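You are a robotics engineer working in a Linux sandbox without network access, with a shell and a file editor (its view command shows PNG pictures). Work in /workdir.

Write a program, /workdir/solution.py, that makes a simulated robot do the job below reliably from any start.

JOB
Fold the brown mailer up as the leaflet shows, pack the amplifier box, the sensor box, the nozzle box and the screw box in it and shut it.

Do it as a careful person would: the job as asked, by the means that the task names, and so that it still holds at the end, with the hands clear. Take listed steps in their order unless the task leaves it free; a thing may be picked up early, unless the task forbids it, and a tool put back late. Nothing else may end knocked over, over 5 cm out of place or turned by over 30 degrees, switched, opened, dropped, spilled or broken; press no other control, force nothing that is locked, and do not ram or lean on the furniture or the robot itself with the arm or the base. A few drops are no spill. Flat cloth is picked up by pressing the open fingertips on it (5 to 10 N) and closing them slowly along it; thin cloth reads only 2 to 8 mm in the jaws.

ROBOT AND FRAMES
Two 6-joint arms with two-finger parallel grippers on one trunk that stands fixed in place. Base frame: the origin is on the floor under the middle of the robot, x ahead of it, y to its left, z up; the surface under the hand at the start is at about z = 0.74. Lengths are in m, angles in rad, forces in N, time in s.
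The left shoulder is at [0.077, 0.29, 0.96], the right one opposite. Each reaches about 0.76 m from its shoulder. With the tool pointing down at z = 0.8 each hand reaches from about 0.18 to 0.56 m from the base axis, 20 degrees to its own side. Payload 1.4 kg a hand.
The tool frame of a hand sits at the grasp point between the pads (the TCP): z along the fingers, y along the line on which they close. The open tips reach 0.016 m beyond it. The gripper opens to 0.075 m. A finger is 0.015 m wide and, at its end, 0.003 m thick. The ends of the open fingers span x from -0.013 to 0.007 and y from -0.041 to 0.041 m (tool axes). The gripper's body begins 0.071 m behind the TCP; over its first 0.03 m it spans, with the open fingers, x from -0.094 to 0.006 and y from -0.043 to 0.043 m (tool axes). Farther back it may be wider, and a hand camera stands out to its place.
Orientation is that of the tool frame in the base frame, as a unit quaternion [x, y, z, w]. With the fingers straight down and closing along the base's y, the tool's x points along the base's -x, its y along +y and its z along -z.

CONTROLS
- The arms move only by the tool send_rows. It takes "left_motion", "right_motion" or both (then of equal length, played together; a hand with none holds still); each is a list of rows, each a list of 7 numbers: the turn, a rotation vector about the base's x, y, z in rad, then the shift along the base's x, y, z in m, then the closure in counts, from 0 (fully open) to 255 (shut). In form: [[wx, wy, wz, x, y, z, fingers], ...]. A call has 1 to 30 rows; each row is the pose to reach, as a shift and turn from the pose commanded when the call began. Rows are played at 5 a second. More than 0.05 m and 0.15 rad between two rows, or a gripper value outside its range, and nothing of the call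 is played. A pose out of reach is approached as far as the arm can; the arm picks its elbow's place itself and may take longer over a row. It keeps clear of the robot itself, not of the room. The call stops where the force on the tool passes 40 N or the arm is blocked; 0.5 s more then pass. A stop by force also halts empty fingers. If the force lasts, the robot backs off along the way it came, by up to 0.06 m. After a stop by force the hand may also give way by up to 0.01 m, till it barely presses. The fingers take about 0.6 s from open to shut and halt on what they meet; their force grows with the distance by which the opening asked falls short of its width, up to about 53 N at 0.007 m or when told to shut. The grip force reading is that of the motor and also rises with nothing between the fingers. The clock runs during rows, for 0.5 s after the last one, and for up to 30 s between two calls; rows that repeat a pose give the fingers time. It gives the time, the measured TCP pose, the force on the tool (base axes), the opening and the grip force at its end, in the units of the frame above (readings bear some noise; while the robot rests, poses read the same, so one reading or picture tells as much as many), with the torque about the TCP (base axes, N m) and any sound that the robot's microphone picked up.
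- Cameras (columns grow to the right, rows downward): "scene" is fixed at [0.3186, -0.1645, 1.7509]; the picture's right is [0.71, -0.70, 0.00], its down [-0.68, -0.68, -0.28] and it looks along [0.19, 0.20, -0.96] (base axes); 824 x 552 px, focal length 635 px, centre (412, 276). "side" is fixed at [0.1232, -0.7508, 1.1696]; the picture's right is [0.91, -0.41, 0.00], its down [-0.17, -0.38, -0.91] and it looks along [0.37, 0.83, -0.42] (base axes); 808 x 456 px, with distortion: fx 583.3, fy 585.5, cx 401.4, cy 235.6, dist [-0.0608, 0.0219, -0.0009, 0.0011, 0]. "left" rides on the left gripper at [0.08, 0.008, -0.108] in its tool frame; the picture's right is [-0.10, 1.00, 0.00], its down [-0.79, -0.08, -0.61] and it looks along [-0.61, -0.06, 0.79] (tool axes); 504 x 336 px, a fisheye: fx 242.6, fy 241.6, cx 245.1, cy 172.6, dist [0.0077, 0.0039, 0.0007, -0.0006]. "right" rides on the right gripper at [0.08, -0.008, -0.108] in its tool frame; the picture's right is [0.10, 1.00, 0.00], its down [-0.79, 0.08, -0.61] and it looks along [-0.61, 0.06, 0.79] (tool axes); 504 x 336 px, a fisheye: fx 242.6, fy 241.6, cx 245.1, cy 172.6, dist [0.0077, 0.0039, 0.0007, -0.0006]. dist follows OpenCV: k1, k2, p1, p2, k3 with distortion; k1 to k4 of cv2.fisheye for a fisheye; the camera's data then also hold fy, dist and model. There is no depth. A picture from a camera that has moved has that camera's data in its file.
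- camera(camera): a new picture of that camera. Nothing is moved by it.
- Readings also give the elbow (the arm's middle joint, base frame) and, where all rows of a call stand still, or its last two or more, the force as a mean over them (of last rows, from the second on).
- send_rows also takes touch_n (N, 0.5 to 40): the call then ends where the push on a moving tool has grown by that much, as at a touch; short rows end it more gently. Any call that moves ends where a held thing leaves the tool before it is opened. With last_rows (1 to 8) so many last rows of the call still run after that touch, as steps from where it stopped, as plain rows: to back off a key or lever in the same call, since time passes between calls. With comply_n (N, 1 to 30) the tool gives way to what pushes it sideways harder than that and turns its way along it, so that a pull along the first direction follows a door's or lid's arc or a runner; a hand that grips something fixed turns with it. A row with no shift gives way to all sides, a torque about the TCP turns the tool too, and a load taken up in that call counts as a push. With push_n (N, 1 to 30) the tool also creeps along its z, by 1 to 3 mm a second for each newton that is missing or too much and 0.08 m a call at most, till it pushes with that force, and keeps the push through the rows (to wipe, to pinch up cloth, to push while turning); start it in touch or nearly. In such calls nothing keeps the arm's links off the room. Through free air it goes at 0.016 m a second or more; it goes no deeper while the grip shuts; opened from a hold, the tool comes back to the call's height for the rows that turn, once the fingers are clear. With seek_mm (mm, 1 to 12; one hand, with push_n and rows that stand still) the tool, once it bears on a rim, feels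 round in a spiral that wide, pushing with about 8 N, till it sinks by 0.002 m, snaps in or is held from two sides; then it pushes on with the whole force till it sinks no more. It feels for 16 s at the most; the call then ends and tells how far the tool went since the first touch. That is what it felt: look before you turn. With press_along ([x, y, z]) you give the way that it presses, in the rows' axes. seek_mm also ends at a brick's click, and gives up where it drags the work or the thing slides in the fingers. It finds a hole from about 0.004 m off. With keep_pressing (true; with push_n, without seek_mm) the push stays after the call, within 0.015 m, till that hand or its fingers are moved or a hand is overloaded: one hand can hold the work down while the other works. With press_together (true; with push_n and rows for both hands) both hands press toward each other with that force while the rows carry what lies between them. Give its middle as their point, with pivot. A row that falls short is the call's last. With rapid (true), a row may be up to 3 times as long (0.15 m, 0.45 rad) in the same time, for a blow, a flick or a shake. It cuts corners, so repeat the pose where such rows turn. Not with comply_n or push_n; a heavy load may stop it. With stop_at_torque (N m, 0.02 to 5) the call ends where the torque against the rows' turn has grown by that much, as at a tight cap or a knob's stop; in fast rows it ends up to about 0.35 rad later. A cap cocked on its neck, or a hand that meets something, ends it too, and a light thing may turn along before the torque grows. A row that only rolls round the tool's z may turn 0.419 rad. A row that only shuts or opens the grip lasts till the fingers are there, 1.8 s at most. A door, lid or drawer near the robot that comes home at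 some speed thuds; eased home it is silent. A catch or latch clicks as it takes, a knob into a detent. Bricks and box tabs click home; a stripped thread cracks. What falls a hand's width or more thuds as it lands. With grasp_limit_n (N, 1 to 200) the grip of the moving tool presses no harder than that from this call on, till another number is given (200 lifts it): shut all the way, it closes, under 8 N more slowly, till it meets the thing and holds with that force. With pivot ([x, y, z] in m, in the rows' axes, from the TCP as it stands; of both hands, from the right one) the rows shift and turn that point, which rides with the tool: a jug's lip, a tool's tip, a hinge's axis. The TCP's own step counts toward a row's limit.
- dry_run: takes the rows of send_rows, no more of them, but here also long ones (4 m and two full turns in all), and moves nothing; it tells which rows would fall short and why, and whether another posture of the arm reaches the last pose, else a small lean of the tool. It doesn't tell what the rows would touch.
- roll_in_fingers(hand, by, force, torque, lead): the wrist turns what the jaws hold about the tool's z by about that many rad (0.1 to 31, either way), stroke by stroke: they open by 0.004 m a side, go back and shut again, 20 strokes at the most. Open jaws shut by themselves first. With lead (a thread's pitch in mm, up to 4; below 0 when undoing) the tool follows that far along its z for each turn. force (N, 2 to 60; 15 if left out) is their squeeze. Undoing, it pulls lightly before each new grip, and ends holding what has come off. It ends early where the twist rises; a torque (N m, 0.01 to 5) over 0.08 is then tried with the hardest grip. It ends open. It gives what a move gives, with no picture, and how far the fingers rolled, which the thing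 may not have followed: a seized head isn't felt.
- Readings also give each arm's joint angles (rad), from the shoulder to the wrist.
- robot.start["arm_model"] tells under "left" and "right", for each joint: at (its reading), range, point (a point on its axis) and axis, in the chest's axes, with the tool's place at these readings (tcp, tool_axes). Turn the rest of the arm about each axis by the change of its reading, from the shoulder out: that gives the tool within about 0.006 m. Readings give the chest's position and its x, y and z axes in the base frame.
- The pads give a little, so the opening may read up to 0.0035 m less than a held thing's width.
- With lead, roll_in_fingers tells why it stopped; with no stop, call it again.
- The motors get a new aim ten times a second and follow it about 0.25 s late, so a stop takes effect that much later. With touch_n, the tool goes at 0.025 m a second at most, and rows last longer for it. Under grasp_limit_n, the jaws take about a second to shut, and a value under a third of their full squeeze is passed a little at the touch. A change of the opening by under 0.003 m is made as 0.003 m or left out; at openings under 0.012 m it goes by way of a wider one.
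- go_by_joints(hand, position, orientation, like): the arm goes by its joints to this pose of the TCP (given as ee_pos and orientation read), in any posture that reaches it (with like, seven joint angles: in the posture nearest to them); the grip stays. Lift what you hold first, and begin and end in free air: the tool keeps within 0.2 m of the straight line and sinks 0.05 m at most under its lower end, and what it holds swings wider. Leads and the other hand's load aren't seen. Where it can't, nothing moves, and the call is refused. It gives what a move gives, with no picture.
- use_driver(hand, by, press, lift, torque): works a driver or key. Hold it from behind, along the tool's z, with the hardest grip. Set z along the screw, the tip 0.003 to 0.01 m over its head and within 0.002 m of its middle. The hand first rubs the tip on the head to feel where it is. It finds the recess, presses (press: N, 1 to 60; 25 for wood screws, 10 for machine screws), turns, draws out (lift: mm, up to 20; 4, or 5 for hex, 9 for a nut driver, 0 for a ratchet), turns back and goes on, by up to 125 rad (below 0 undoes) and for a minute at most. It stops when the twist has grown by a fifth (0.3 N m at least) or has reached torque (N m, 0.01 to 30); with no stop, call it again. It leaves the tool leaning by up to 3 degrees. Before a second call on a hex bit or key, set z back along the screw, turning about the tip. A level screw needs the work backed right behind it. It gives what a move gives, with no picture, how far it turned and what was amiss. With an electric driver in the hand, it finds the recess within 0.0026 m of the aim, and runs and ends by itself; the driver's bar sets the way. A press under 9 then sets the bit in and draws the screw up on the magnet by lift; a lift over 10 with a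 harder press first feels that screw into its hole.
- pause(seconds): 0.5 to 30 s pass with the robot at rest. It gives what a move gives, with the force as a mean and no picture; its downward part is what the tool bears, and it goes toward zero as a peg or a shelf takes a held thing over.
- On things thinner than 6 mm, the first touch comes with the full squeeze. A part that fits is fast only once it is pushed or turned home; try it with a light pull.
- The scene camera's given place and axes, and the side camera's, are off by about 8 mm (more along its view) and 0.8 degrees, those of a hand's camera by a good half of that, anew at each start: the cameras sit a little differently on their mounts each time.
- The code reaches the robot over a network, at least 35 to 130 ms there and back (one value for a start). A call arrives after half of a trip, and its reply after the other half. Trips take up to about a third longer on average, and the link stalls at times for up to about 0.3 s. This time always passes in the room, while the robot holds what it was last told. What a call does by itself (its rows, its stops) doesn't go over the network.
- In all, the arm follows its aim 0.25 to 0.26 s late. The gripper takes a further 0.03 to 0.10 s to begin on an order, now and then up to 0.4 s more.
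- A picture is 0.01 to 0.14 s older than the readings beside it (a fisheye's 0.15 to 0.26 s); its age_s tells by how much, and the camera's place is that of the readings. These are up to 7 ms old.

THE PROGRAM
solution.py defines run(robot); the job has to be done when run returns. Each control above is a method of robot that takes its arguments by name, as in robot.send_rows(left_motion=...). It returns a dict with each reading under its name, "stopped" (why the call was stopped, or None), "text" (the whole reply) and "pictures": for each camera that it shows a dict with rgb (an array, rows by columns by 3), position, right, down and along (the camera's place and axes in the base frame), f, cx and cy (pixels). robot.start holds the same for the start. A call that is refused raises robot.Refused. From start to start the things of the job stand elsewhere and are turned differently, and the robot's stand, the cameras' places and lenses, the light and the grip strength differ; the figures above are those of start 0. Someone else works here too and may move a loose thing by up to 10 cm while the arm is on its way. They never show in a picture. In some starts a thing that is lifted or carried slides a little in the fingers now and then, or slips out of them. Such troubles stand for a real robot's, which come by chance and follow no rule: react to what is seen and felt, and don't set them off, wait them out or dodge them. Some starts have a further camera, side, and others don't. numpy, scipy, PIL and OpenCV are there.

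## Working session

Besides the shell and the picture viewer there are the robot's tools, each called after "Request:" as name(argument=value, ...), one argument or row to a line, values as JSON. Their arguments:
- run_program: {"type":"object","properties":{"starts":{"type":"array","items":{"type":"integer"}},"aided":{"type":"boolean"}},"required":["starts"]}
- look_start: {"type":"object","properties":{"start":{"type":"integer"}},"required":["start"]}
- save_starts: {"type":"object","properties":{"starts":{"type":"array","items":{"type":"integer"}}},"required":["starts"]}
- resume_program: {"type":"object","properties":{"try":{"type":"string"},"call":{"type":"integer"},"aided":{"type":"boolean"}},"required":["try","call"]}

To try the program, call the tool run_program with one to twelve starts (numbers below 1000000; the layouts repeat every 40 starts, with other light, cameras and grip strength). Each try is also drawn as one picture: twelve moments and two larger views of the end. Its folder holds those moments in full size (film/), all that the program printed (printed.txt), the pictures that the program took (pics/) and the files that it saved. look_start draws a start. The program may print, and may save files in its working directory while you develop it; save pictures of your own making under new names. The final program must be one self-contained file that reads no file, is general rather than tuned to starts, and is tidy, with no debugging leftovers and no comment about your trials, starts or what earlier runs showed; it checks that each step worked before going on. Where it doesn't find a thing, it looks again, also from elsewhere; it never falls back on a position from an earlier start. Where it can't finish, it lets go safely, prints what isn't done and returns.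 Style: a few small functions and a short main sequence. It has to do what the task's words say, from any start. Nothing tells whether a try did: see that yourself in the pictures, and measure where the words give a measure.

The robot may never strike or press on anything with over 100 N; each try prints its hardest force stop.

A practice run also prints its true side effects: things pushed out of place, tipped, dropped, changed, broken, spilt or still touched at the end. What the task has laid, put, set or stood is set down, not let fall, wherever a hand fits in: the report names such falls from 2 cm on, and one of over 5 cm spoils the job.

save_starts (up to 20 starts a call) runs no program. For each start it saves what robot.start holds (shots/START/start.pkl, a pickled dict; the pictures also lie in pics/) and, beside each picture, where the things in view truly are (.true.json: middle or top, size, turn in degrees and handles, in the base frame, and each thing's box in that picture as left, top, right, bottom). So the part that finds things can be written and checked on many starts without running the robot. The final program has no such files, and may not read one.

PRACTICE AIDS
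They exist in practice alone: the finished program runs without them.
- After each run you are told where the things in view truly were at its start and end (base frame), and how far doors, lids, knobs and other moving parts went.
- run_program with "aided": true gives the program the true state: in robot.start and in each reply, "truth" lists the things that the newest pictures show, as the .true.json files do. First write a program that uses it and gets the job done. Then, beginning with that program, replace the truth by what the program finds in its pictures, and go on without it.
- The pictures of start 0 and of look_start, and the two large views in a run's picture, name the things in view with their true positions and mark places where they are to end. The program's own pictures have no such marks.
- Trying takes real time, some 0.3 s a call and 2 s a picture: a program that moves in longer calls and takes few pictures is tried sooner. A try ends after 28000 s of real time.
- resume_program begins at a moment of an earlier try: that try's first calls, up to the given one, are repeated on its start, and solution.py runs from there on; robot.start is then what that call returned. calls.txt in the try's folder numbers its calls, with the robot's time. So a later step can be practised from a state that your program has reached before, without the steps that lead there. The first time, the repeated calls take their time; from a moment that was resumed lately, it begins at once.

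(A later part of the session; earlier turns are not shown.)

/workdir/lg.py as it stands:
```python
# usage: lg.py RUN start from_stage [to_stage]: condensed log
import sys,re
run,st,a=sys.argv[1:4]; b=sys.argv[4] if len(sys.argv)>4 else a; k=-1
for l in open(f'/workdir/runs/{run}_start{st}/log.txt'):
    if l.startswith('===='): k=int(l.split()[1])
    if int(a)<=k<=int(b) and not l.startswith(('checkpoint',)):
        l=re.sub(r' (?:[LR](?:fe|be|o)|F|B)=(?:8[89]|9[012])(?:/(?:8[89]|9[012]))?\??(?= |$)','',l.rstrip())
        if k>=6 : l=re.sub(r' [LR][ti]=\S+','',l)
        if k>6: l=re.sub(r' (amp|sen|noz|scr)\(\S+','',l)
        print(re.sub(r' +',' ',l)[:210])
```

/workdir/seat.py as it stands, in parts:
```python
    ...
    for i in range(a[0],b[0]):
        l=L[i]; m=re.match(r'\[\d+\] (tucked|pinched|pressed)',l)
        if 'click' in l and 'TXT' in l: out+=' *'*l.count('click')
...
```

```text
truly, at the start (base frame, m): brown mailer middle [0.37, 0.06, 0.741], turned -101.0 degrees; amplifier box middle [0.54, 0.353, 0.749], turned 74.0 degrees; brown mailer inside top [0.374, 0.06, 0.743], turned -101.0 degrees; sensor box middle [0.427, 0.378, 0.749], turned -149.0 degrees; nozzle box middle [0.456, -0.18, 0.749], turned 13.0 degrees; screw box middle [0.587, -0.23, 0.749], turned -46.0 degrees; brown mailer right inner wall middle [0.333, -0.122, 0.741], turned to 0.0 degrees (shut 90.0, open 0.0); brown mailer right wall top middle [0.339, -0.091, 0.741], turned to 0.0 degrees (shut 90.0, open 0.0); brown mailer right outer wall middle [0.346, -0.06, 0.741], turned to -0.0 degrees (shut 90.0, open 0.0); brown mailer right front ear middle [0.268, -0.035, 0.741], turned to -0.0 degrees (shut 90.0, open 0.0); brown mailer right back ear middle [0.428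, -0.067, 0.741], turned to 0.0 degrees (shut 90.0, open 0.0); brown mailer front wall middle [0.289, 0.077, 0.741], turned to 0.0 degrees (shut 90.0, open 0.0); brown mailer right lid wing middle [0.511, -0.073, 0.741], turned to 0.0 degrees (shut 90.0, open 0.0); brown mailer back wall middle [0.452, 0.044, 0.741], turned to -0.0 degrees (shut 90.0, open 0.0); brown mailer lid middle [0.531, 0.028, 0.741], turned to -0.0 degrees (shut 90.0, open 0.0); spare lead coupler middle [0.238, 0.898, 0.807], turned 0.0 degrees
truly, at the end (base frame, m): brown mailer middle [0.343, 0.008, 0.741], turned -84.0 degrees; blue t-shirt middle [0.478, -0.552, 0.73], its own corners (two of the hem, then the upper outer ends) [[0.555, -0.368, 0.722], [0.627, -0.443, 0.722], [0.454, -0.552, 0.733], [0.508, -0.568, 0.729]], the middle of its top edge [0.684, -0.665, 0.732], 29% lying open
truly, parts that move: brown mailer right inner wall turns from 90 (shut) to 0 (open) degrees: 0 at the start, 0 to 122.8 on the way, 93.6 at the end; brown mailer right wall top turns from 90 (shut) to 0 (open) degrees: 0 at the start, 0 to 90.2 on the way, 85.6 at the end; brown mailer right outer wall turns from 90 (shut) to 0 (open) degrees: -0 at the start, -0 to 90.5 on the way, 89.5 at the end; brown mailer right front ear turns from 90 (shut) to 0 (open) degrees: -0 at the start, -76.9 to 151.9 on the way, 89.5 at the end; brown mailer right back ear turns from 90 (shut) to 0 (open) degrees: 0 at the start, -78.4 to 147.7 on the way, 89.5 at the end; brown mailer front wall turns from 90 (shut) to 0 (open) degrees: 0 at the start, 0 to 162.2 on the way, 89.3 at the end; brown mailer right lid wing turns from 90 (shut) to 0 (open) degrees: 0 at the start, 0 to 172 on the way, 90.8 at the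 end; brown mailer back wall turns from 90 (shut) to 0 (open) degrees: -0 at the start, -0 to 162.4 on the way, 91.2 at the end
END [564] SEE-left q0.99 [344.5   5.8] 6.1 err [ 1.5 -2.2] 0.1 F=90/89 B=92/91 lid=90/91 flap=90/89 amp(7,58,12,-1,t0) sen(32,7,12,88,t0) noz(11,-51,12,1,t0) scr(-12,-3,12,-88,t0)
real 2669 troubles ["move_box: Failed('the box has been moved')", "stroke: Stopped('stopped in row 24 (right hand): the force on the t", "roll_side: Failed('the tabs have not clicked in')"]

start 17: the program ran to its end; ended at 1516 s after 590 calls; force stops 2, the hardest at 42 N; side effects: none; picture: runs/102_start17/film.png
truly, at the start (base frame, m): brown mailer middle [0.514, 0.018, 0.741], turned 55.0 degrees; amplifier box middle [0.454, 0.33, 0.749], turned -20.0 degrees; brown mailer inside top [0.511, 0.02, 0.743], turned 55.0 degrees; sensor box middle [0.619, 0.292, 0.749], turned -164.0 degrees; nozzle box middle [0.473, -0.236, 0.749], turned -150.0 degrees; screw box middle [0.565, -0.213, 0.749], turned -61.0 degrees; brown mailer tuck flap middle [0.315, 0.156, 0.741], turned to -0.0 degrees (shut 90.0, open 0.0); brown mailer lid middle [0.379, 0.112, 0.741], turned to -0.0 degrees (shut 90.0, open 0.0); brown mailer left lid wing middle [0.32, 0.028, 0.741], turned to 0.0 degrees (shut 90.0, open 0.0); brown mailer back wall middle [0.446, 0.066, 0.741], turned to -0.0 degrees (shut 90.0, open 0.0); brown mailer right lid wing middle [0.438, 0.197, 0.741], turned to 0.0 degrees (shut 90.0, open 0.0); brown mailer left back ear middle [0.382, -0.028, 0.741], turned to 0.0 degrees (shut 90.0, open 0.0); brown mailer right back ear middle [0.512, 0.158, 0.741], turned to 0.0 degrees (shut 90.0, open 0.0); brown mailer left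 outer wall middle [0.444, -0.082, 0.741], turned to -0.0 degrees (shut 90.0, open 0.0); brown mailer left wall top middle [0.426, -0.109, 0.741], turned to 0.0 degrees (shut 90.0, open 0.0); brown mailer left inner wall middle [0.408, -0.135, 0.741], turned to 0.0 degrees (shut 90.0, open 0.0)
truly, at the end (base frame, m): brown mailer middle [0.371, 0.015, 0.741], turned -59.0 degrees; amplifier box middle [0.347, 0.059, 0.752], turned 26.0 degrees; sensor box middle [0.393, 0.021, 0.752], turned -63.0 degrees; brown mailer left lid wing middle [0.331, 0.111, 0.835], turned to -5.8 degrees (shut 90.0, open 0.0)
truly, parts that move: brown mailer tuck flap turns from 90 (shut) to 0 (open) degrees: -0 at the start, -21.8 to 100.8 on the way, 8.4 at the end; brown mailer lid turns from 90 (shut) to 0 (open) degrees: -0 at the start, -50.3 to 88 on the way, 50 at the end; brown mailer left lid wing turns from 90 (shut) to 0 (open) degrees: 0 at the start, -26.3 to 111.4 on the way, -5.8 at the end; brown mailer back wall turns from 90 (shut) to 0 (open) degrees: -0 at the start, -0 to 162.7 on the way, 90.3 at the end; brown mailer right lid wing turns from 90 (shut) to 0 (open) degrees: 0 at the start, -26.3 to 109.8 on the way, -5.7 at the end; brown mailer left back ear turns from 90 (shut) to 0 (open) degrees: 0 at the start, -78.8 to 151 on the way, 89.4 at the end; brown mailer right back ear turns from 90 (shut) to 0 (open) degrees: 0 at the start, -78.8 to 146 on the way, 89.5 at the end; brown mailer left outer wall turns from 90 (shut) to 0 (open) degrees: -0 at the start, -0 to 90.4 on the way, 89.6 at the end
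FAILED 8 Failed('it does not stay folded')
real 3172 troubles ["roll_side: Failed('the tabs have not clicked in')", "shut_lid: Failed('the card does not give way')", "shut_lid: Failed('lid and flap are not between the fingers')", "shut_lid: Failed('the card is not between the fingers')", "shut_lid: Failed('the card is not between the fingers')"]

start 18: the program ran to its end; ended at 1257 s after 460 calls; force stops 1, the hardest at 40 N; side effects: none; picture: runs/102_start18/film.png
truly, at the start (base frame, m): brown mailer middle [0.41, 0.004, 0.741], turned -73.0 degrees; amplifier box middle [0.381, 0.282, 0.749], turned -98.0 degrees; brown mailer inside top [0.414, 0.005, 0.743], turned -73.0 degrees; sensor box middle [0.622, 0.234, 0.749], turned 104.0 degrees; nozzle box middle [0.352, -0.32, 0.749], turned -38.0 degrees; screw box middle [0.491, -0.319, 0.749], turned 90.0 degrees; brown mailer right front ear middle [0.365, -0.129, 0.741], turned to -0.0 degrees (shut 90.0, open 0.0); brown mailer left front ear middle [0.299, 0.088, 0.741], turned to -0.0 degrees (shut 90.0, open 0.0); brown mailer right inner wall middle [0.465, -0.175, 0.741], turned to 0.0 degrees (shut 90.0, open 0.0); brown mailer right wall top middle [0.455, -0.145, 0.741], turned to 0.0 degrees (shut 90.0, open 0.0); brown mailer right outer wall middle [0.446, -0.114, 0.741], turned to -0.0 degrees (shut 90.0, open 0.0); brown mailer left outer wall middle [0.375, 0.121, 0.741], turned to -0.0 degrees (shut 90.0, open 0.0); brown mailer left wall top middle [0.365, 0.152, 0.741], turned to 0.0 degrees (shut 90.0, open 0.0); brown mailer front wall middle [0.331, -0.021, 0.741], turned to 0.0 degrees (shut 90.0, open 0.0); brown mailer left inner wall middle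 [0.356, 0.182, 0.741], turned to 0.0 degrees (shut 90.0, open 0.0); brown mailer right back ear middle [0.521, -0.081, 0.741], turned to 0.0 degrees (shut 90.0, open 0.0)
truly, at the end (base frame, m): brown mailer middle [0.413, 0.012, 0.741], turned -91.0 degrees; amplifier box middle [0.417, 0.054, 0.752], turned 179.0 degrees; brown mailer inside top [0.417, 0.012, 0.743], turned -91.0 degrees; sensor box middle [0.44, 0.0, 0.752], turned 88.0 degrees; nozzle box middle [0.42, -0.045, 0.757], turned -4.0 degrees; screw box middle [0.485, -0.361, 0.749], turned 91.0 degrees; spare lead coupler middle [0.238, 0.748, 0.807], turned 0.0 degrees; spare lead plug middle [0.053, 0.766, 0.816], turned 0.0 degrees; spare lead plug middle [0.013, 0.748, 0.816], turned 0.0 degrees
truly, parts that move: brown mailer right front ear turns from 90 (shut) to 0 (open) degrees: -0 at the start, -77.2 to 152.6 on the way, 89.5 at the end; brown mailer left front ear turns from 90 (shut) to 0 (open) degrees: -0 at the start, -77.2 to 151.1 on the way, 89.5 at the end; brown mailer right inner wall turns from 90 (shut) to 0 (open) degrees: 0 at the start, 0 to 110.5 on the way, 90.2 at the end; brown mailer right wall top turns from 90 (shut) to 0 (open) degrees: 0 at the start, 0 to 98.1 on the way, 89.1 at the end; brown mailer right outer wall turns from 90 (shut) to 0 (open) degrees: -0 at the start, -0 to 90.4 on the way, 89.5 at the end; brown mailer left outer wall turns from 90 (shut) to 0 (open) degrees: -0 at the start, -0 to 90.4 on the way, 89.5 at the end; brown mailer left wall top turns from 90 (shut) to 0 (open) degrees: 0 at the start, 0 to 98.1 on the way, 90.9 at the end; brown mailer front wall turns from 90 (shut) to 0 (open) degrees: 0 at the start, 0 to 162.3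 on the way, 89.4 at the end
FAILED 6 Failed('the nozzle box could not be put in')
real 2641 troubles ["move_box: Failed('the box has been moved')", "move_box: Failed('the box has been moved')", "move_box: Failed('the box has been moved')", "move_box: Failed('the box has been moved')", "move_box: Failed('the box has been moved')"]

start 19: the program ran to its end; ended at 1202 s after 448 calls; force stops 1, the hardest at 40 N; side effects: none; picture: runs/102_start19/film.png
truly, at the start (base frame, m): brown mailer middle [0.337, 0.063, 0.741], turned -82.0 degrees; amplifier box middle [0.294, 0.342, 0.749], turned 79.0 degrees; brown mailer inside top [0.341, 0.063, 0.743], turned -82.0 degrees; sensor box middle [0.483, 0.351, 0.749], turned -130.0 degrees; nozzle box middle [0.279, -0.256, 0.749], turned -103.0 degrees; screw box middle [0.354, -0.303, 0.749], turned 90.0 degrees; brown mailer right inner wall middle [0.364, -0.122, 0.741], turned to 0.0 degrees (shut 90.0, open 0.0); brown mailer right wall top middle [0.36, -0.091, 0.741], turned to 0.0 degrees (shut 90.0, open 0.0); brown mailer right outer wall middle [0.355, -0.059, 0.741], turned to -0.0 degrees (shut 90.0, open 0.0); brown mailer right front ear middle [0.273, -0.062, 0.741], turned to -0.0 degrees (shut 90.0, open 0.0); brown mailer left outer wall middle [0.319, 0.184, 0.741], turned to -0.0 degrees (shut 90.0, open 0.0); brown mailer left front ear middle [0.24, 0.163, 0.741], turned to -0.0 degrees (shut 90.0, open 0.0); brown mailer left wall top middle [0.314, 0.216, 0.741], turned to 0.0 degrees (shut 90.0, open 0.0); brown mailer left inner wall middle [0.31, 0.247, 0.741], turned to 0.0 degrees (shut 90.0, open 0.0); brown mailer front wall middle [0.255, 0.051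, 0.741], turned to 0.0 degrees (shut 90.0, open 0.0); brown mailer left back ear middle [0.401, 0.187, 0.741], turned to 0.0 degrees (shut 90.0, open 0.0)
truly, at the end (base frame, m): blue t-shirt middle [0.428, -0.602, 0.73], its own corners (two of the hem, then the upper outer ends) [[0.505, -0.418, 0.722], [0.577, -0.493, 0.722], [0.404, -0.602, 0.733], [0.458, -0.618, 0.729]], the middle of its top edge [0.634, -0.715, 0.732], 29% lying open; spare lead coupler middle [0.128, 0.866, 0.807], turned 0.0 degrees
truly, parts that move: brown mailer right inner wall turns from 90 (shut) to 0 (open) degrees: 0 at the start, 0 to 111.2 on the way, 89.4 at the end; brown mailer right wall top turns from 90 (shut) to 0 (open) degrees: 0 at the start, 0 to 90.9 on the way, 89.7 at the end; brown mailer right outer wall turns from 90 (shut) to 0 (open) degrees: -0 at the start, -0 to 90.3 on the way, 89.5 at the end; brown mailer right front ear turns from 90 (shut) to 0 (open) degrees: -0 at the start, -75 to 151.5 on the way, 89.5 at the end; brown mailer left outer wall turns from 90 (shut) to 0 (open) degrees: -0 at the start, -0 to 90.4 on the way, 89.5 at the end; brown mailer left front ear turns from 90 (shut) to 0 (open) degrees: -0 at the start, -75 to 155.1 on the way, 89.5 at the end; brown mailer left wall top turns from 90 (shut) to 0 (open) degrees: 0 at the start, -0.1 to 98.2 on the way, 91.6 at the end; brown mailer left inner wall turns from 90 (shut) to 0 (open) degrees: 0 at the start, 0 to 110.3 on the way, 87.7 at the end
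END [448] SEE-left q0.99 [402.5 -10.4] 0.0 err [-0.5 -3.4] 0.0 F=90/89 B=91/91 lid=90/91 flap=90/88 amp(7,56,12,-4,t0) sen(30,3,12,89,t0) noz(2,-51,12,1,t0) scr(-17,-4,12,89,t0)
real 2368 troubles ["stroke: Stopped('stopped in row 25 (right hand): the force on the t"]

start 20: the program ran to its end; ended at 1460 s after 575 calls; force stops 4, the hardest at 40 N; side effects: none; picture: runs/102_start20/film.png
truly, at the start (base frame, m): brown mailer middle [0.438, -0.037, 0.741], turned -87.0 degrees; amplifier box middle [0.559, 0.27, 0.749], turned 36.0 degrees; brown mailer inside top [0.442, -0.037, 0.743], turned -87.0 degrees; sensor box middle [0.543, 0.163, 0.749], turned -142.0 degrees; nozzle box middle [0.388, -0.352, 0.749], turned 159.0 degrees; screw box middle [0.63, -0.288, 0.749], turned -114.0 degrees; brown mailer right front ear middle [0.361, -0.154, 0.741], turned to -0.0 degrees (shut 90.0, open 0.0); brown mailer front wall middle [0.355, -0.041, 0.741], turned to 0.0 degrees (shut 90.0, open 0.0); brown mailer right wall top middle [0.445, -0.192, 0.741], turned to 0.0 degrees (shut 90.0, open 0.0); brown mailer right outer wall middle [0.443, -0.16, 0.741], turned to -0.0 degrees (shut 90.0, open 0.0); brown mailer right inner wall middle [0.446, -0.224, 0.741], turned to 0.0 degrees (shut 90.0, open 0.0); brown mailer right back ear middle [0.524, -0.147, 0.741], turned to 0.0 degrees (shut 90.0, open 0.0); brown mailer left front ear middle [0.351, 0.073, 0.741], turned to -0.0 degrees (shut 90.0, open 0.0); spare lead coupler middle [0.288, 0.798, 0.807], turned 0.0 degrees; brown mailer back wall middle [0.521, -0.033, 0.741], turned to -0.0 degrees (shut 90.0, open 0.0); brown mailer left inner wall middle [0.429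, 0.149, 0.741], turned to 0.0 degrees (shut 90.0, open 0.0)
truly, at the end (base frame, m): brown mailer middle [0.372, 0.023, 0.741], turned -84.0 degrees; spare lead plug middle [0.063, 0.798, 0.816], turned 0.0 degrees; spare lead coupler middle [0.228, 0.816, 0.807], turned 0.0 degrees
truly, parts that move: brown mailer right front ear turns from 90 (shut) to 0 (open) degrees: -0 at the start, -77.4 to 152.5 on the way, 89.5 at the end; brown mailer front wall turns from 90 (shut) to 0 (open) degrees: 0 at the start, 0 to 162.4 on the way, 89.3 at the end; brown mailer right wall top turns from 90 (shut) to 0 (open) degrees: 0 at the start, 0 to 97.6 on the way, 88.1 at the end; brown mailer right outer wall turns from 90 (shut) to 0 (open) degrees: -0 at the start, -0 to 90.5 on the way, 89.5 at the end; brown mailer right inner wall turns from 90 (shut) to 0 (open) degrees: 0 at the start, 0 to 113 on the way, 91 at the end; brown mailer right back ear turns from 90 (shut) to 0 (open) degrees: 0 at the start, -78.8 to 145.6 on the way, 89.5 at the end; brown mailer left front ear turns from 90 (shut) to 0 (open) degrees: -0 at the start, -77.4 to 152.7 on the way, 89.5 at the end; brown mailer back wall turns from 90 (shut) to 0 (open) degrees: -0 at the start, -0 to 162.6 on the way, 91.1 at the end
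END [575] SEE-left q1.00 [370.7  21.1] 5.4 err [-1.3 -1.9] -0.6 F=90/89 B=90/91 lid=90/91 flap=90/88 amp(6,57,12,2,t0) sen(32,5,12,87,t0) noz(8,-54,12,2,t0) scr(-15,-3,12,-88,t0)
real 2705 troubles ["stroke: Stopped('stopped in row 22 (left hand): the force on the to", "roll_side: Failed('the tabs have not clicked in')", "move_box: Stopped('stopped in row 4 (left hand): the held thing left "]

start 21: the program ran to its end; ended at 1263 s after 485 calls; force stops 1, the hardest at 40 N; side effects: none; picture: runs/102_start21/film.png
truly, at the start (base frame, m): brown mailer middle [0.337, -0.075, 0.741], turned -66.0 degrees; amplifier box middle [0.404, 0.157, 0.749], turned -117.0 degrees; brown mailer inside top [0.341, -0.073, 0.743], turned -66.0 degrees; sensor box middle [0.416, 0.265, 0.749], turned 11.0 degrees; nozzle box middle [0.368, -0.374, 0.749], turned 30.0 degrees; screw box middle [0.501, -0.408, 0.749], turned 174.0 degrees; brown mailer right inner wall middle [0.414, -0.244, 0.741], turned to 0.0 degrees (shut 90.0, open 0.0); brown mailer right wall top middle [0.401, -0.216, 0.741], turned to 0.0 degrees (shut 90.0, open 0.0); brown mailer right front ear middle [0.31, -0.212, 0.741], turned to -0.0 degrees (shut 90.0, open 0.0); brown mailer right outer wall middle [0.388, -0.186, 0.741], turned to -0.0 degrees (shut 90.0, open 0.0); brown mailer left wall top middle [0.273, 0.066, 0.741], turned to 0.0 degrees (shut 90.0, open 0.0); brown mailer left outer wall middle [0.286, 0.037, 0.741], turned to -0.0 degrees (shut 90.0, open 0.0); brown mailer left inner wall middle [0.26, 0.095, 0.741], turned to 0.0 degrees (shut 90.0, open 0.0); brown mailer left front ear middle [0.216, -0.005, 0.741], turned to -0.0 degrees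 (shut 90.0, open 0.0); brown mailer left back ear middle [0.364, 0.063, 0.741], turned to 0.0 degrees (shut 90.0, open 0.0); brown mailer right back ear middle [0.458, -0.144, 0.741], turned to 0.0 degrees (shut 90.0, open 0.0)
truly, at the end (base frame, m): spare lead coupler middle [0.188, 0.698, 0.807], turned 0.0 degrees; spare lead coupler middle [0.128, 0.716, 0.807], turned 0.0 degrees; spare lead plug middle [0.003, 0.716, 0.816], turned 0.0 degrees; blue t-shirt middle [0.428, -0.752, 0.73], its own corners (two of the hem, then the upper outer ends) [[0.505, -0.568, 0.722], [0.577, -0.643, 0.722], [0.404, -0.752, 0.733], [0.458, -0.768, 0.729]], the middle of its top edge [0.634, -0.865, 0.732], 29% lying open; brown mailer left wall top middle [0.336, 0.114, 0.8], turned to 90.3 degrees (shut 90.0, open 0.0)
truly, parts that move: brown mailer right inner wall turns from 90 (shut) to 0 (open) degrees: 0 at the start, 0 to 111 on the way, 89.7 at the end; brown mailer right wall top turns from 90 (shut) to 0 (open) degrees: 0 at the start, 0 to 97.6 on the way, 89.6 at the end; brown mailer right front ear turns from 90 (shut) to 0 (open) degrees: -0 at the start, -77.6 to 153.5 on the way, 89.5 at the end; brown mailer right outer wall turns from 90 (shut) to 0 (open) degrees: -0 at the start, -0 to 90.4 on the way, 89.5 at the end; brown mailer left wall top turns from 90 (shut) to 0 (open) degrees: 0 at the start, -0.1 to 97.7 on the way, 90.3 at the end; brown mailer left outer wall turns from 90 (shut) to 0 (open) degrees: -0 at the start, -0 to 90.4 on the way, 89.5 at the end; brown mailer left inner wall turns from 90 (shut) to 0 (open) degrees: 0 at the start, 0 to 110.3 on the way, 89 at the end; brown mailer left front ear turns from 90 (shut)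 to 0 (open) degrees: -0 at the start, -77.6 to 154.2 on the way, 89.5 at the end
END [485] SEE-left q0.99 [335.8  23.2] -0.9 err [0.8 0.2] 0.1 F=90/89 B=92/91 lid=90/91 flap=90/89 amp(4,56,12,1,t0) sen(28,4,12,85,t0) noz(3,-55,12,4,t0) scr(-18,-4,12,89,t0)
real 2509 troubles []
```

```bash
cd /workdir && sed -i 's/(tucked|pinched|pressed)/(tucked|pinched|pressed|seated)/' seat.py && python3 seat.py 102
```

```text
2 
   L T -/- F92 B92
   R T 97/64 F86 B91 | P 69/111 F86 B91 STOPR | 69/109 F86 B91 | 69/110 F86 B91 z14.8 f20 w12.2 g4 | 69/110 F86 B91 z10.1 f28 w11.2 g4 | 70/109 F86 B91 z5.7 f34 w13.6 g1 | 69/109 F86 B91 z5. f36 w10.5 g9 | 70/108 F86 B91 z6.2 f28 w13.9 g2 !
   L T -/- F92 B91 | P -/- F92 B91 | -/- F92 B91 z2.4 f20 w39.8 g0 | -/- F91 B91 z2.4 f20 w39.8 g0 | -/- F91 B91 z2.6 f20 w39.8 g0 | -/- F91 B91 z2.5 f20 w39.8 g0 STOPR | -/- F91 B91 z6.9 f-0 w40.1 g0 | -/- F91 B90 z2.4 f21 w39.8 g0 !
   L T -/- F90 B90
   R T 22/98 F87 B90 | P 60/120 F92 B90 | 69/108 F91 B90 z14.3 f20 w11.6 g23 | 69/109 F91 B90 z7.6 f27 w11.9 g1 | 69/109 F91 B88 z5.6 f31 w11.2 g6 | 70/109 F91 B86 z4.9 f38 w13.6 g1 STOPR | 68/112 F91 B86 | 69/110 F90 B86 z7. f34 w13.9 g3 !
   L T -/- F90 B92 | P -/- F90 B92 | -/- F90 B92 z2.1 f22 w40.1 g0 | -/- F90 B91 z2.3 f21 w40.1 g0 | -/- F90 B92 z2.3 f21 w40.1 g0 | -/- F90 B91 z2.3 f21 w40.1 g0 STOPR | -/- F90 B91 z7. f-1 w40.1 g0 | -/- F90 B91 z1.8 f23 w40.1 g0 !
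3 
   L T -/- F91 B91 | P -/- F91 B91 | -/- F91 B91 z1.2 f19 w40.0 g0 | -/- F91 B91 z1.1 f19 w40.0 g0 | -/- F91 B91 z1. f19 w40.0 g0 | -/- F91 B91 z1. f19 w40.0 g0 STOPR | -/- F91 B91 z6.8 f0 w40.0 g0 | -/- F91 B91 z0.7 f22 w40.0 g0 !
   L T -/- F91 B91
   R T 13/107 F90 B91 STOPR
   R T 19/103 F83 B86 | P 57/123 F85 B88 | 70/109 F85 B88 z14.5 f16 w14.0 g0 | 70/109 F85 B88 z10.9 f25 w11.9 g1 * * | 90/90 F87 B88 z3. f28 w10.1 g0 | 90/89 F88 B88 z9. f23 w12.6 g0
   L T 98/62 F88? B88 | P 70/110 F88? B87 STOPL | 70/109 F88? B87 | 69/110 F88? B87 z13.6 f20 w12.2 g4 | 69/109 F88? B88 z10. f26 w10.8 g3 STOPL * * | 92/87 F89 B89 | 92/87 F89 B89 z2.8 f28 w13.0 g0
10 
   L T -/- F91 B91 | P -/- F91 B91 | -/- F91 B91 z1.8 f20 w40.0 g0 | -/- F91 B91 z1.8 f19 w40.0 g0 | -/- F91 B91 z1.7 f19 w40.0 g0 STOPR | -/- F91 B91 z6.5 f19 w40.0 g0 STOPR | -/- F91 B91 z6.6 f-1 w40.0 g0 * * | -/- F91 B91 z1.5 f20 w40.0 g0
   L T 98/62 F91 B91? | P 74/106 F88 B91? STOPL * * | 94/86 F88? B89 | 94/86 F89 B89? z10.8 f20 w12.6 g0
11 
   L T -/- F92 B91
   R T 98/62 F91 B89 | P 70/111 F91 B88 | 69/110 F91 B88 z13.6 f18 w11.2 g7 * * | 90/90 F91 B88 z7. f24 w11.7 g0 | 90/90 F91 B88 z7.4 f22 w11.4 g0
   L T 98/62 F91 B88? | P 71/109 F91 B88? * * | 94/86 F91? B89 z13.2 f18 w10.4 g6 | 94/86 F91? B89 z9.7 f25 w13.5 g0
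13  STOPR !
   L T -/- F91 B90 | P -/- F91 B90 | -/- F91 B90 z0.4 f20 w39.8 g0 | -/- F91 B90 z0.3 f19 w39.8 g0 STOPR * * | -/- F91 B90 z6.9 f19 w40.0 g0 | -/- F91 B90 z-0.2 f20 w39.8 g0
   L T 98/62 F91 B90 | P 70/110 F91 B90 * * | 92/88 F91 B90 z11.1 f17 w11.4 g6 | 92/88 F91 B90 z7. f24 w14.3 g0
15 
   L T -/- F91 B91 | P -/- F91 B91 | -/- F91 B91 z1.9 f19 w39.9 g0 * * | -/- F91 B91 z1.9 f19 w39.9 g0 | -/- F91 B91 z1.9 f20 w39.9 g0 STOPR !
   L T 99/30 F91 B91
   L T 97/57 F85 B91?
   L T 92/62 F84 B91? !
   L T 69/44 F91 B88
   L T 63/49 F87 B88?
   L T 59/53 F85 B88 !
   L T 79/34 F91 B88
   L T 77/36 F87 B88?
   L T 74/38 F84 B88 !
16 
   L T -/- F91 B91 | P -/- F91 B91 | -/- F91 B91 z-0.5 f20 w39.9 g0 * * | -/- F91 B91 z-0.5 f20 w39.9 g0 | -/- F91 B91 z-0.5 f20 w39.9 g0
   L T 98/62 F91 B91? | P 69/111 F91 B91? STOPL | 70/105 F91 B91? | 70/104 F91 B91? z13. f16 w13.6 g17 | 69/109 F91 B91? z9.2 f26 w10.9 g4 | 70/108 F91 B91? z1.1 f30 w12.6 g0 STOPL | 68/112 F91 B91 | 69/106 F91 B91? z4.3 f27 w12.6 g5 !
   L T 32/88 F91 B91
   L T 31/89 F89 B91
   L T 32/87 F86? B87 | P 62/118 F88 B90 * * | 86/94 F89 B90 z11.2 f14 w9.8 g4 | 86/94 F89 B90 z7.2 f18 w12.6 g0
17 
   L T -/- F91 B91 | P -/- F91 B91 | -/- F91 B91 z1.5 f20 w39.9 g0 | -/- F91 B91 z1.5 f19 w39.9 g0 | -/- F91 B91 z1.5 f20 w39.9 g0 | -/- F91 B91 z1.4 f20 w39.9 g0 STOPR | -/- F91 B91 z6.9 f0 w39.9 g0 | -/- F91 B91 z1.1 f21 w39.9 g0 !
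   L T -/- F91 B91
   R T 26/95 F91 B88
   R T 25/95 F87 B85 | P 62/117 F86 B89 * * | 85/96 F88 B89 z12.7 f14 w10.0 g4 | 86/95 F88 B89 z8.3 f19 w12.9 g0
   L T 98/63 F88? B89? | P 69/111 F88? B89? STOPL | 70/98 F88 B89? | 70/109 F88 B89 z16.4 f17 w11.7 g2 * * | 91/89 F89 B89 z11.2 f25 w10.5 g2 | 92/89 F89 B89 z7.3 f26 w13.8 g0
18 
   L T -/- F92 B90
   R T 98/59 F86 B90 | P 70/110 F86 B90 STOPR | 70/99 F86 B90 | 69/110 F86 B90 z14. f19 w12.0 g1 * * | 90/90 F88 B90 z8.5 f23 w10.3 g1 | 91/90 F88 B90 z7.2 f26 w13.5 g0
   L T 98/62 F88? B90? | P 72/108 F88? B90? * * | 92/89 F88? B90? z13.7 f18 w11.8 g8 | 92/89 F88? B90? z10.3 f24 w11.7 g7
19 
   L T -/- F91 B90 | P -/- F91 B90 | -/- F91 B90 z2.3 f21 w39.9 g0 * * | -/- F91 B90 z2.3 f20 w39.9 g0 | -/- F91 B90 z2.3 f21 w39.9 g0
   L T 98/62 F91 B90? | P 70/110 F91 B90? * * | 93/87 F91 B90? z13.1 f17 w11.6 g6 | 93/87 F91 B90? z9.9 f25 w11.6 g4
20 
   L T -/- F91 B91 | P -/- F91 B91 STOPR | -/- F91 B91 z7. f19 w40.0 g0 | -/- F91 B91 z1.2 f21 w39.9 g0 STOPR | -/- F91 B91 z7.5 f1 w40.0 g0 | -/- F91 B91 z1.2 f22 w39.9 g0 | -/- F91 B91 z1.1 f21 w39.9 g0 | -/- F91 B91 z1.1 f22 w39.9 g0 !
   L T -/- F91 B91
   R T 24/96 F92 B88
   R T 27/92 F85 B87 | P 67/113 F91 B91 STOPR | 66/102 F91 B91 | 69/110 F91 B91 z15.1 f14 w12.5 g5 | 69/110 F91 B91 z12.5 f22 w11.1 g5 * * | 91/89 F91 B91 z3.2 f28 w12.5 g0 | 91/89 F91 B91 z8. f23 w12.5 g0
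   L T 98/62 F91 B91 | P 69/111 F91 B91 | 69/110 F91 B91 z15.3 f20 w11.1 g7 * * | 91/89 F91 B91 z9.4 f24 w11.8 g0 | 91/89 F91 B91 z10.3 f22 w11.8 g0
21 
   L T -/- F91 B91 | P -/- F91 B91 * * | -/- F91 B91 z3.6 f20 w40.0 g0 | -/- F91 B91 z3.5 f20 w40.0 g0
   L T 98/63 F91 B91 | P 70/110 F91 B91 STOPL | 69/109 F91 B91 | 69/110 F91 B91 z16.8 f20 w11.9 g2 * * | 92/88 F91 B91 z12.8 f24 w10.7 g1 | 92/88 F91 B91 z8.6 f26 w13.6 g1
```

```bash
cd /workdir && for s in 10 3 19 20 21 11 13 17; do echo "== $s"; python3 lg.py 102 $s 8 | grep -v keep | grep -E "^\[|TROUBLE" | sed -E 's/ \| \(\[/ (/; s/(Lfe|Rfe|Lbe|Rbe|Lo|Ro|Lt|Rt|Li|Ri)=[-0-9?\/]+ //g; s/amp\(.*//; s/<function (\w+) at \w+>/\1/' | cut -c1-150; done
```

```text
== 10
[447] wrenched: Rw=90 lid=-41 Lw=90 flap=104 (0.404, 0.002, 0.741], -4.0, 0)
[453] pulled: Rw=90 lid=-1 Lw=90 flap=77 (0.404, 0.002, 0.741], -4.0, 0)
[463] V: Rw=90 lid=14 Lw=90 flap=145 (0.404, 0.002, 0.742], -4.0, 0)
[475] in: Rw=90 lid=64 Lw=90 flap=144 (0.395, 0.003, 0.741], -2.0, 0)
[477] shut: Rw=90 lid=92 Lw=90 flap=96 (0.389, 0.004, 0.741], 0.0, 0)
[481] SEE q0.99 [389.8 6.8] -0.9 err [0.8 2.8] -0.9 lid=90/91? flap=90/89? Lw=90/90? Rw=90/90?
[485] SEE-left q0.98 [389.7 3.5] -0.6 err [ 0.7 -0.5] -0.6 lid=90/91 flap=90/89 Lw=90/90 Rw=90/90
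[488] pressed: Rw=90 lid=91 Lw=90 flap=89 (0.389, 0.004, 0.741], 0.0, 0)
[492] SEE q0.99 [389.7 7. ] -0.6 err [0.7 3. ] -0.6 lid=90/91? flap=90/89? Lw=90/90? Rw=90/90?
[496] SEE-left q0.99 [390.4 3.5] -0.3 err [ 1.4 -0.5] -0.3 lid=90/91 flap=90/89 Lw=90/90 Rw=90/90
== 3
[471] wrenched: Rw=91 lid=-38 Lw=88 flap=100 (0.416, 0.002, 0.741], -2.0, 0)
[477] pulled: Rw=91 lid=3 Lw=88 flap=67 (0.416, 0.002, 0.741], -2.0, 0)
[487] V: Rw=91 lid=16 Lw=88 flap=149 (0.415, 0.002, 0.743], -1.0, 1)
[500] in: Rw=91 lid=32 Lw=87 flap=140 (0.386, -0.001, 0.741], -1.0, 0)
[502] shut: Rw=91 lid=-11 Lw=87 flap=98 (0.382, -0.002, 0.742], 0.0, 0)
[506] SEE q0.96 [356. 4.2] 5.0 err [ 3. -0.8] 0.0 B=94/90? flap=58/99? Lw=90/87? Rw=90/91?
[511] wrenched: Rw=91? B=86 lid=-41 Lw=87 flap=106 (0.354, 0.005, 0.741], 5.0, 0)
[519] pulled: Rw=91 lid=-8 Lw=87 flap=88 (0.354, 0.005, 0.741], 5.0, 0)
[524] V: Rw=91 lid=20 Lw=87 flap=133 (0.354, 0.005, 0.741], 5.0, 0)
[532] in: Rw=91 lid=64 Lw=88 flap=139 (0.353, 0.005, 0.741], 5.0, 0)
[534] shut: Rw=91 lid=91 Lw=89 flap=94 (0.343, 0.008, 0.741], 6.0, 0)
[538] SEE q0.99 [345.7 6.8] 6.1 err [ 2.7 -1.2] 0.1 lid=90/91? flap=90/91? Lw=90/89? Rw=90/91?
[542] SEE-left q0.99 [343.8 5.1] 5.8 err [ 0.8 -2.9] -0.2 lid=90/91 flap=90/91 Lw=90/89 Rw=90/91
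[545] pressed: Rw=91 lid=91 Lw=89 flap=91 (0.343, 0.008, 0.741], 6.0, 0)
[549] SEE q0.99 [345.7 6.8] 6.1 err [ 2.7 -1.2] 0.1 lid=90/89? flap=90/90? Lw=90/89? Rw=90/91?
[553] SEE-left q0.99 [344. 3.8] 5.8 err [ 1. -4.2] -0.2 lid=83/80 flap=90/98 Lw=90/89 Rw=90/91
[556] pressed: Rw=91 lid=91 Lw=89 flap=89 (0.343, 0.008, 0.741], 6.0, 0)
[560] SEE q0.99 [345.2 6.7] 6.3 err [ 2.2 -1.3] 0.3 lid=90/91? flap=90/89? Lw=90/89? Rw=90/91?
[564] SEE-left q0.99 [344.5 5.8] 6.1 err [ 1.5 -2.2] 0.1 lid=90/91 flap=90/89 Lw=90/89 Rw=90/91
== 19
[408] wrenched: Rw=91 lid=-40 Lw=90 flap=103 (0.411, -0.01, 0.741], -1.0, 0)
[414] pulled: Rw=91 lid=-3 Lw=90 flap=81 (0.411, -0.01, 0.741], -1.0, 0)
[419] V: Rw=91 lid=18 Lw=90 flap=133 (0.411, -0.01, 0.741], -1.0, 0)
[427] in: Rw=91 lid=65 Lw=90 flap=136 (0.413, -0.01, 0.741], -2.0, 0)
[429] shut: Rw=91 lid=92 Lw=90 flap=88 (0.404, -0.007, 0.741], 0.0, 0)
[433] SEE q0.99 [404. -7.7] -0.6 err [-0. -0.7] -0.6 lid=90/91? flap=90/88? Lw=90/90? Rw=90/91?
[437] SEE-left q0.99 [402.5 -10.4] -0.3 err [-1.5 -3.4] -0.3 lid=90/91 flap=90/88 Lw=90/90 Rw=90/91
[440] pressed: Rw=91 lid=91 Lw=90 flap=88 (0.403, -0.007, 0.741], 0.0, 0)
[444] SEE q0.99 [404.5 -7.9] 0.3 err [ 1.5 -0.9] 0.3 lid=90/91? flap=90/88? Lw=90/90? Rw=90/91?
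[448] SEE-left q0.99 [402.5 -10.4] 0.0 err [-0.5 -3.4] 0.0 lid=90/91 flap=90/88 Lw=90/90 Rw=90/91
== 20
[492] wrenched: Lw=92 lid=-40 flap=103 Rw=97 (0.425, 0.009, 0.741], 1.0, 0)
[498] pulled: Lw=92 lid=-1 flap=78 Rw=97 (0.425, 0.009, 0.741], 1.0, 0)
[508] V: Lw=92 lid=18 flap=146 Rw=96 (0.425, 0.009, 0.742], 1.0, 0)
[519] in: Lw=92 lid=52 flap=148 Rw=96 (0.412, 0.009, 0.741], 3.0, 0)
[521] shut: Lw=91 lid=40 flap=135 Rw=96 (0.406, 0.008, 0.741], 4.0, 0)
[525] SEE q0.98 [388.4 13. ] 5.6 err [1.4 0. ] 0.6 lid=90/36? flap=90/134? Lw=90/91? Rw=90/96?
[529] SEE-left q0.98 [385.6 10.2] 4.7 err [-1.4 -2.8] -0.3 lid=21/19 flap=58/88 Lw=90/91 Rw=90/96
[534] wrenched: B=87 Lw=91 lid=-47 flap=110 Rw=96 (0.387, 0.018, 0.741], 4.0, 0)
[542] pulled: Lw=91 lid=-10 flap=91 Rw=96 (0.387, 0.018, 0.741], 4.0, 0)
[546] V: Lw=91 lid=19 flap=128 Rw=96 (0.387, 0.018, 0.741], 4.0, 0)
[554] in: Lw=91 lid=68 flap=136 Rw=96 (0.386, 0.019, 0.741], 4.0, 0)
[556] shut: Lw=91 lid=92 flap=91 Rw=96 (0.372, 0.023, 0.741], 6.0, 0)
[560] SEE q0.99 [374.1 22.6] 6.2 err [ 2.1 -0.4] 0.2 lid=90/91? flap=90/88? Lw=90/91? Rw=90/96?
[564] SEE-left q0.99 [370.7 21.1] 5.4 err [-1.3 -1.9] -0.6 lid=90/91 flap=90/88 Lw=90/91 Rw=90/96
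[567] pressed: Lw=91 lid=91 flap=88 Rw=96 (0.372, 0.023, 0.741], 6.0, 0)
[571] SEE q0.99 [373.3 22.6] 6.1 err [ 1.3 -0.4] 0.1 lid=90/91? flap=90/88? Lw=90/91? Rw=90/96?
[575] SEE-left q1.00 [370.7 21.1] 5.4 err [-1.3 -1.9] -0.6 lid=90/91 flap=90/88 Lw=90/91 Rw=90/96
== 21
[399] wrenched: Rw=90 Lw=90 lid=-41 flap=104 (0.403, -0.007, 0.741], 0.0, 0)
[405] pulled: Rw=90 Lw=90 lid=-1 flap=75 (0.403, -0.007, 0.741], 0.0, 0)
[416] V: Rw=90 Lw=90 lid=17 flap=148 (0.403, -0.006, 0.742], 0.0, 1)
[427] in: Rw=90 Lw=90 lid=48 flap=148 (0.388, -0.008, 0.741], 3.0, 0)
[429] shut: Rw=90 Lw=90 lid=16 flap=123 (0.383, -0.009, 0.742], 4.0, 0)
[433] SEE q0.96 [350.9 19.2] -2.9 err [2.9 2.2] -0.9 lid=15/14? flap=58/123? Lw=90/90? Rw=90/90?
[437] SEE-left q0.96 [348.9 17.9] -2.9 err [0.9 0.9] -0.9 lid=14/14 flap=83/88 Lw=90/90 Rw=90/90
[442] wrenched: B=87 Rw=90 Lw=90 lid=-42 flap=106 (0.346, 0.018, 0.741], -3.0, 0)
[450] pulled: Rw=90 Lw=90 lid=-6 flap=90 (0.346, 0.018, 0.741], -3.0, 0)
[455] V: Rw=90 Lw=90 lid=19 flap=133 (0.346, 0.018, 0.741], -3.0, 0)
[464] in: Rw=90 Lw=90 lid=69 flap=139 (0.345, 0.019, 0.741], -3.0, 0)
[466] shut: Rw=90 Lw=90 lid=92 flap=92 (0.335, 0.023, 0.741], -1.0, 0)
[470] SEE q0.99 [337.3 25.7] -0.4 err [2.3 2.7] 0.6 lid=90/91? flap=90/90? Lw=90/90? Rw=90/90?
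[474] SEE-left q0.99 [335.8 22.5] -0.9 err [ 0.8 -0.5] 0.1 lid=90/91 flap=90/90 Lw=90/90 Rw=90/90
[477] pressed: Rw=90 Lw=90 lid=91 flap=89 (0.335, 0.023, 0.741], -1.0, 0)
[481] SEE q0.99 [337.4 25.7] -0.6 err [2.4 2.7] 0.4 lid=90/91? flap=90/89? Lw=90/90? Rw=90/90?
[485] SEE-left q0.99 [335.8 23.2] -0.9 err [0.8 0.2] 0.1 lid=90/91 flap=90/89 Lw=90/90 Rw=90/90
== 11
[443] wrenched: Lw=90 lid=-40 flap=103 Rw=91 (0.409, -0.007, 0.741], 0.0, 0)
[449] pulled: Lw=90 flap=75 Rw=91 (0.409, -0.007, 0.741], 0.0, 0)
TROUBLE shut_lid Failed('the card does not give way')
[459] trouble: Lw=90 B=85 lid=27 flap=74 Rw=91 (0.409, -0.007, 0.741], 0.0, 0)
[465] SEE q0.97 [395.2 7.7] 9.3 err [1.2 0.7] 0.3 lid=38/40? flap=58/34? Lw=90/90? Rw=90/91?
[469] SEE-left q0.98 [393.2 6.4] 8.0 err [-0.8 -0.6] -1.0 lid=42/40 flap=58/34 Lw=90/90 Rw=90/91
[474] wrenched: F=86 Lw=90 B=87 lid=-22 flap=89 Rw=91 (0.419, 0.017, 0.741], 6.0, 0)
[482] pulled: Lw=90 lid=19 flap=36 Rw=91 (0.418, 0.017, 0.744], 6.0, 3)
[487] V: F=86 Lw=90 lid=50 flap=-38 Rw=91 (0.417, 0.018, 0.743], 6.0, 1)
[497] in: Lw=90 lid=88 flap=-6 Rw=91 (0.401, 0.02, 0.741], 7.0, 0)
TROUBLE shut_lid Failed('lid and flap are not between the fingers')
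[498] trouble: Lw=90 lid=88 flap=-6 Rw=91 (0.401, 0.02, 0.741], 7.0, 0)
[504] SEE q0.97 [385.8 24.8] 8.8 err [ 0.8 -0.2] -0.2 lid=44/58? flap=58/-3? Lw=90/90? Rw=90/91?
[508] SEE-left q0.99 [384.1 23.3] 7.8 err [-0.9 -1.7] -1.2 lid=55/52 flap=58/-2 Lw=90/90 Rw=90/91
[515] wrenched: F=86 Lw=90 B=87 lid=-19 flap=86 Rw=91 (0.414, 0.035, 0.741], 5.0, 0)
[521] pulled: Lw=90 lid=24 flap=30 Rw=91 (0.413, 0.036, 0.745], 5.0, 3)
[530] V: F=87 Lw=90 lid=50 flap=-39 Rw=91 (0.41, 0.037, 0.744], 7.0, 3)
[540] in: Lw=90 lid=88 flap=-6 Rw=91 (0.389, 0.036, 0.741], 8.0, 0)
TROUBLE shut_lid Failed('lid and flap are not between the fingers')
[541] trouble: Lw=90 lid=88 flap=-6 Rw=91 (0.389, 0.036, 0.741], 8.0, 0)
[547] SEE q0.97 [383.3 38.6] 9.9 err [ 1.3 -0.4] -0.1 lid=45/59? flap=58/-3? Lw=90/90? Rw=90/91?
[551] SEE-left q0.99 [379.8 35.5] 8.2 err [-2.2 -3.5] -1.8 lid=56/53 flap=58/-2 Lw=90/90 Rw=90/91
[558] wrenched: F=86 Lw=90 lid=-20 flap=87 Rw=90 (0.409, 0.046, 0.741], 5.0, 0)
[566] pulled: Lw=90 lid=23 flap=34 Rw=90 (0.409, 0.046, 0.744], 5.0, 3)
[573] V: F=87 Lw=90 lid=48 flap=-36 Rw=90 (0.407, 0.047, 0.744], 6.0, 2)
[583] in: Lw=90 lid=88 flap=-5 Rw=90 (0.386, 0.047, 0.741], 8.0, 0)
TROUBLE shut_lid Failed('lid and flap are not between the fingers')
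[584] trouble: Lw=90 lid=88 flap=-5 Rw=90 (0.386, 0.047, 0.741], 8.0, 0)
[590] SEE q0.97 [381.3 48.5] 9.1 err [1.3 0.5] 0.1 lid=45/60? flap=58/-2? Lw=90/90 Rw=90/90?
[594] SEE-left q0.99 [378.9 46.9] 7.7 err [-1.1 -1.1] -1.3 lid=55/53 flap=58/-1 Lw=90/90 Rw=90/90
== 13
[473] wrenched: Lw=90 lid=-35 flap=98 Rw=88 (0.467, -0.006, 0.741], -2.0, 0)
[479] pulled: Lw=90 lid=-4 flap=84 Rw=88 (0.467, -0.005, 0.741], -2.0, 0)
[489] V: Lw=90 lid=18 flap=148 Rw=88 (0.467, -0.005, 0.743], -1.0, 1)
[501] in: Lw=90 lid=51 flap=147 Rw=90 (0.454, -0.004, 0.741], 2.0, 0)
[503] shut: Lw=90 lid=46 flap=128 Rw=90 (0.452, -0.005, 0.741], 2.0, 0)
[507] SEE q0.97 [435.6 -2.6] 2.6 err [ 2.6 -1.6] -0.4 B=93/91? lid=22/41? flap=58/125? Lw=90/90? Rw=90/90?
[511] SEE-left q0.97 [432.3 -5.1] 1.9 err [-0.7 -4.1] -1.1 lid=29/26 flap=58/88 Lw=90/90 Rw=90/90
[516] wrenched: Lw=90 lid=-51 flap=114 Rw=90 (0.435, 0.009, 0.741], 1.0, 0)
[523] pulled: Lw=90 lid=-18 flap=88 Rw=90 (0.435, 0.009, 0.742], 1.0, 0)
[537] V: Lw=85 lid=-25 flap=70 Rw=90? (0.437, 0.008, 0.741], 1.0, 0)
[546] in: Lw=85 lid=-4 flap=72 Rw=90? (0.439, 0.005, 0.741], 1.0, 0)
TROUBLE shut_lid Failed('lid and flap are not between the fingers')
[547] trouble: Lw=85 lid=-4 flap=72 Rw=90? (0.439, 0.005, 0.741], 1.0, 0)
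[555] SEE q0.99 [440.7 3.9] 1.1 err [ 1.7 -1.1] 0.1 flap=58/72? Lw=90/85? Rw=90/90?
[559] SEE-left q0.99 [440.2 0.5] 1.4 err [ 1.2 -4.5] 0.4 flap=0/72 Lw=90/85 Rw=90/90
[564] wrenched: Lw=85 lid=-6 flap=110 Rw=90 (0.438, 0.004, 0.741], 1.0, 0)
TROUBLE shut_lid Failed('the card is not between the fingers')
[565] trouble: Lw=85 lid=-6 flap=110 Rw=90 (0.438, 0.004, 0.741], 1.0, 0)
[571] SEE q0.98 [440.2 1.2] 1.7 err [ 2.2 -0.8] -0.3 flap=58/87? Lw=90/85? Rw=90/90?
[575] SEE-left q0.97 [440.2 -0.2] 1.7 err [ 2.2 -2.2] -0.3 flap=58/87 Lw=90/85 Rw=90/90
[580] wrenched: B=87 Lw=85 lid=-45 flap=108 Rw=90 (0.438, 0.002, 0.741], 2.0, 0)
[589] pulled: Lw=85 lid=-8 flap=91 Rw=90 (0.438, 0.002, 0.741], 1.0, 0)
TROUBLE shut_lid Failed('the card does not give way')
[597] trouble: Lw=85 lid=-4 flap=91 Rw=90 (0.438, 0.002, 0.741], 1.0, 0)
[603] SEE q0.98 [430.4 0.8] 4.5 err [ 2.4 -1.2] -0.5 B=94/91? lid=-14/-11? flap=58/87? Lw=89/85? Rw=90/90?
== 17
[489] wrenched: flap=100 lid=-35 Lw=56 B=86 Rw=46? (0.427, -0.006, 0.741], 9.0, 0)
[495] pulled: flap=51 lid=9 Lw=56 Rw=46 (0.427, -0.006, 0.741], 9.0, 0)
[505] V: flap=13 lid=28 Lw=49 Rw=41 (0.427, -0.006, 0.741], 9.0, 0)
TROUBLE shut_lid Failed('the card does not give way')
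[511] trouble: flap=31 lid=30 Lw=40 Rw=32 (0.426, -0.009, 0.742], 10.0, 0)
[517] SEE q0.97 [396.7 -3. ] 23.1 err [-1.3 0. ] 0.1 lid=90/12? flap=90/31? Lw=90/38? Rw=90/33?
[521] SEE-left q0.98 [394.6 -3.8] 22.8 err [-3.4 -0.8] -0.2 lid=13/12 flap=58/31 Lw=90/38 Rw=90/33
[528] wrenched: flap=101 lid=-36 Lw=38 B=86 Rw=34? (0.396, -0.004, 0.741], 23.0, 0)
[534] pulled: flap=53 lid=9 Lw=38 Rw=34 (0.396, -0.004, 0.741], 23.0, 0)
[542] V: flap=-13 lid=34 Lw=26 Rw=24 (0.396, -0.004, 0.741], 23.0, 0)
[553] in: flap=-3 lid=88 Lw=-26 Rw=-13? (0.399, -0.004, 0.741], 28.0, 0)
TROUBLE shut_lid Failed('lid and flap are not between the fingers')
[554] trouble: flap=-3 lid=88 Lw=-26 Rw=-26 (0.399, -0.004, 0.741], 28.0, 0)
[560] SEE q0.83 [388.5 -4.9] 30.6 err [-2.5 -1.9] -0.4 lid=44/56? flap=58/-2? Lw=90/-6? Rw=90/-6?
[564] SEE-left q0.98 [387.9 -5.2] 30.9 err [-3.1 -2.2] -0.1 lid=20/52 flap=58/-1 Lw=90/-6 Rw=90/-6
[571] wrenched: flap=9 lid=52 Lw=-6 Rw=-6 (0.387, 0.007, 0.742], 30.0, 0)
TROUBLE shut_lid Failed('the card is not between the fingers')
[572] trouble: flap=9 lid=52 Lw=-6 Rw=-6 (0.387, 0.007, 0.742], 30.0, 0)
[578] SEE q0.84 [370.3 -0.8] 30.9 err [-17.7 -9.8] -0.1 B=96/90? lid=-14/51? flap=58/8? Lw=34/-6? Rw=52/-6?
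[583] wrenched: flap=8 lid=50 Lw=-6 Rw=-6 (0.37, 0.015, 0.743], 30.0, 2)
TROUBLE shut_lid Failed('the card is not between the fingers')
[584] trouble: flap=8 lid=50 Lw=-6 Rw=-6 (0.37, 0.015, 0.743], 30.0, 2)
[590] SEE q0.84 [353.2 5.3] 30.4 err [-17.8 -9.7] -0.6 B=97/90? lid=-16/50? flap=58/8? Lw=34/-6 Rw=48/-6?
```

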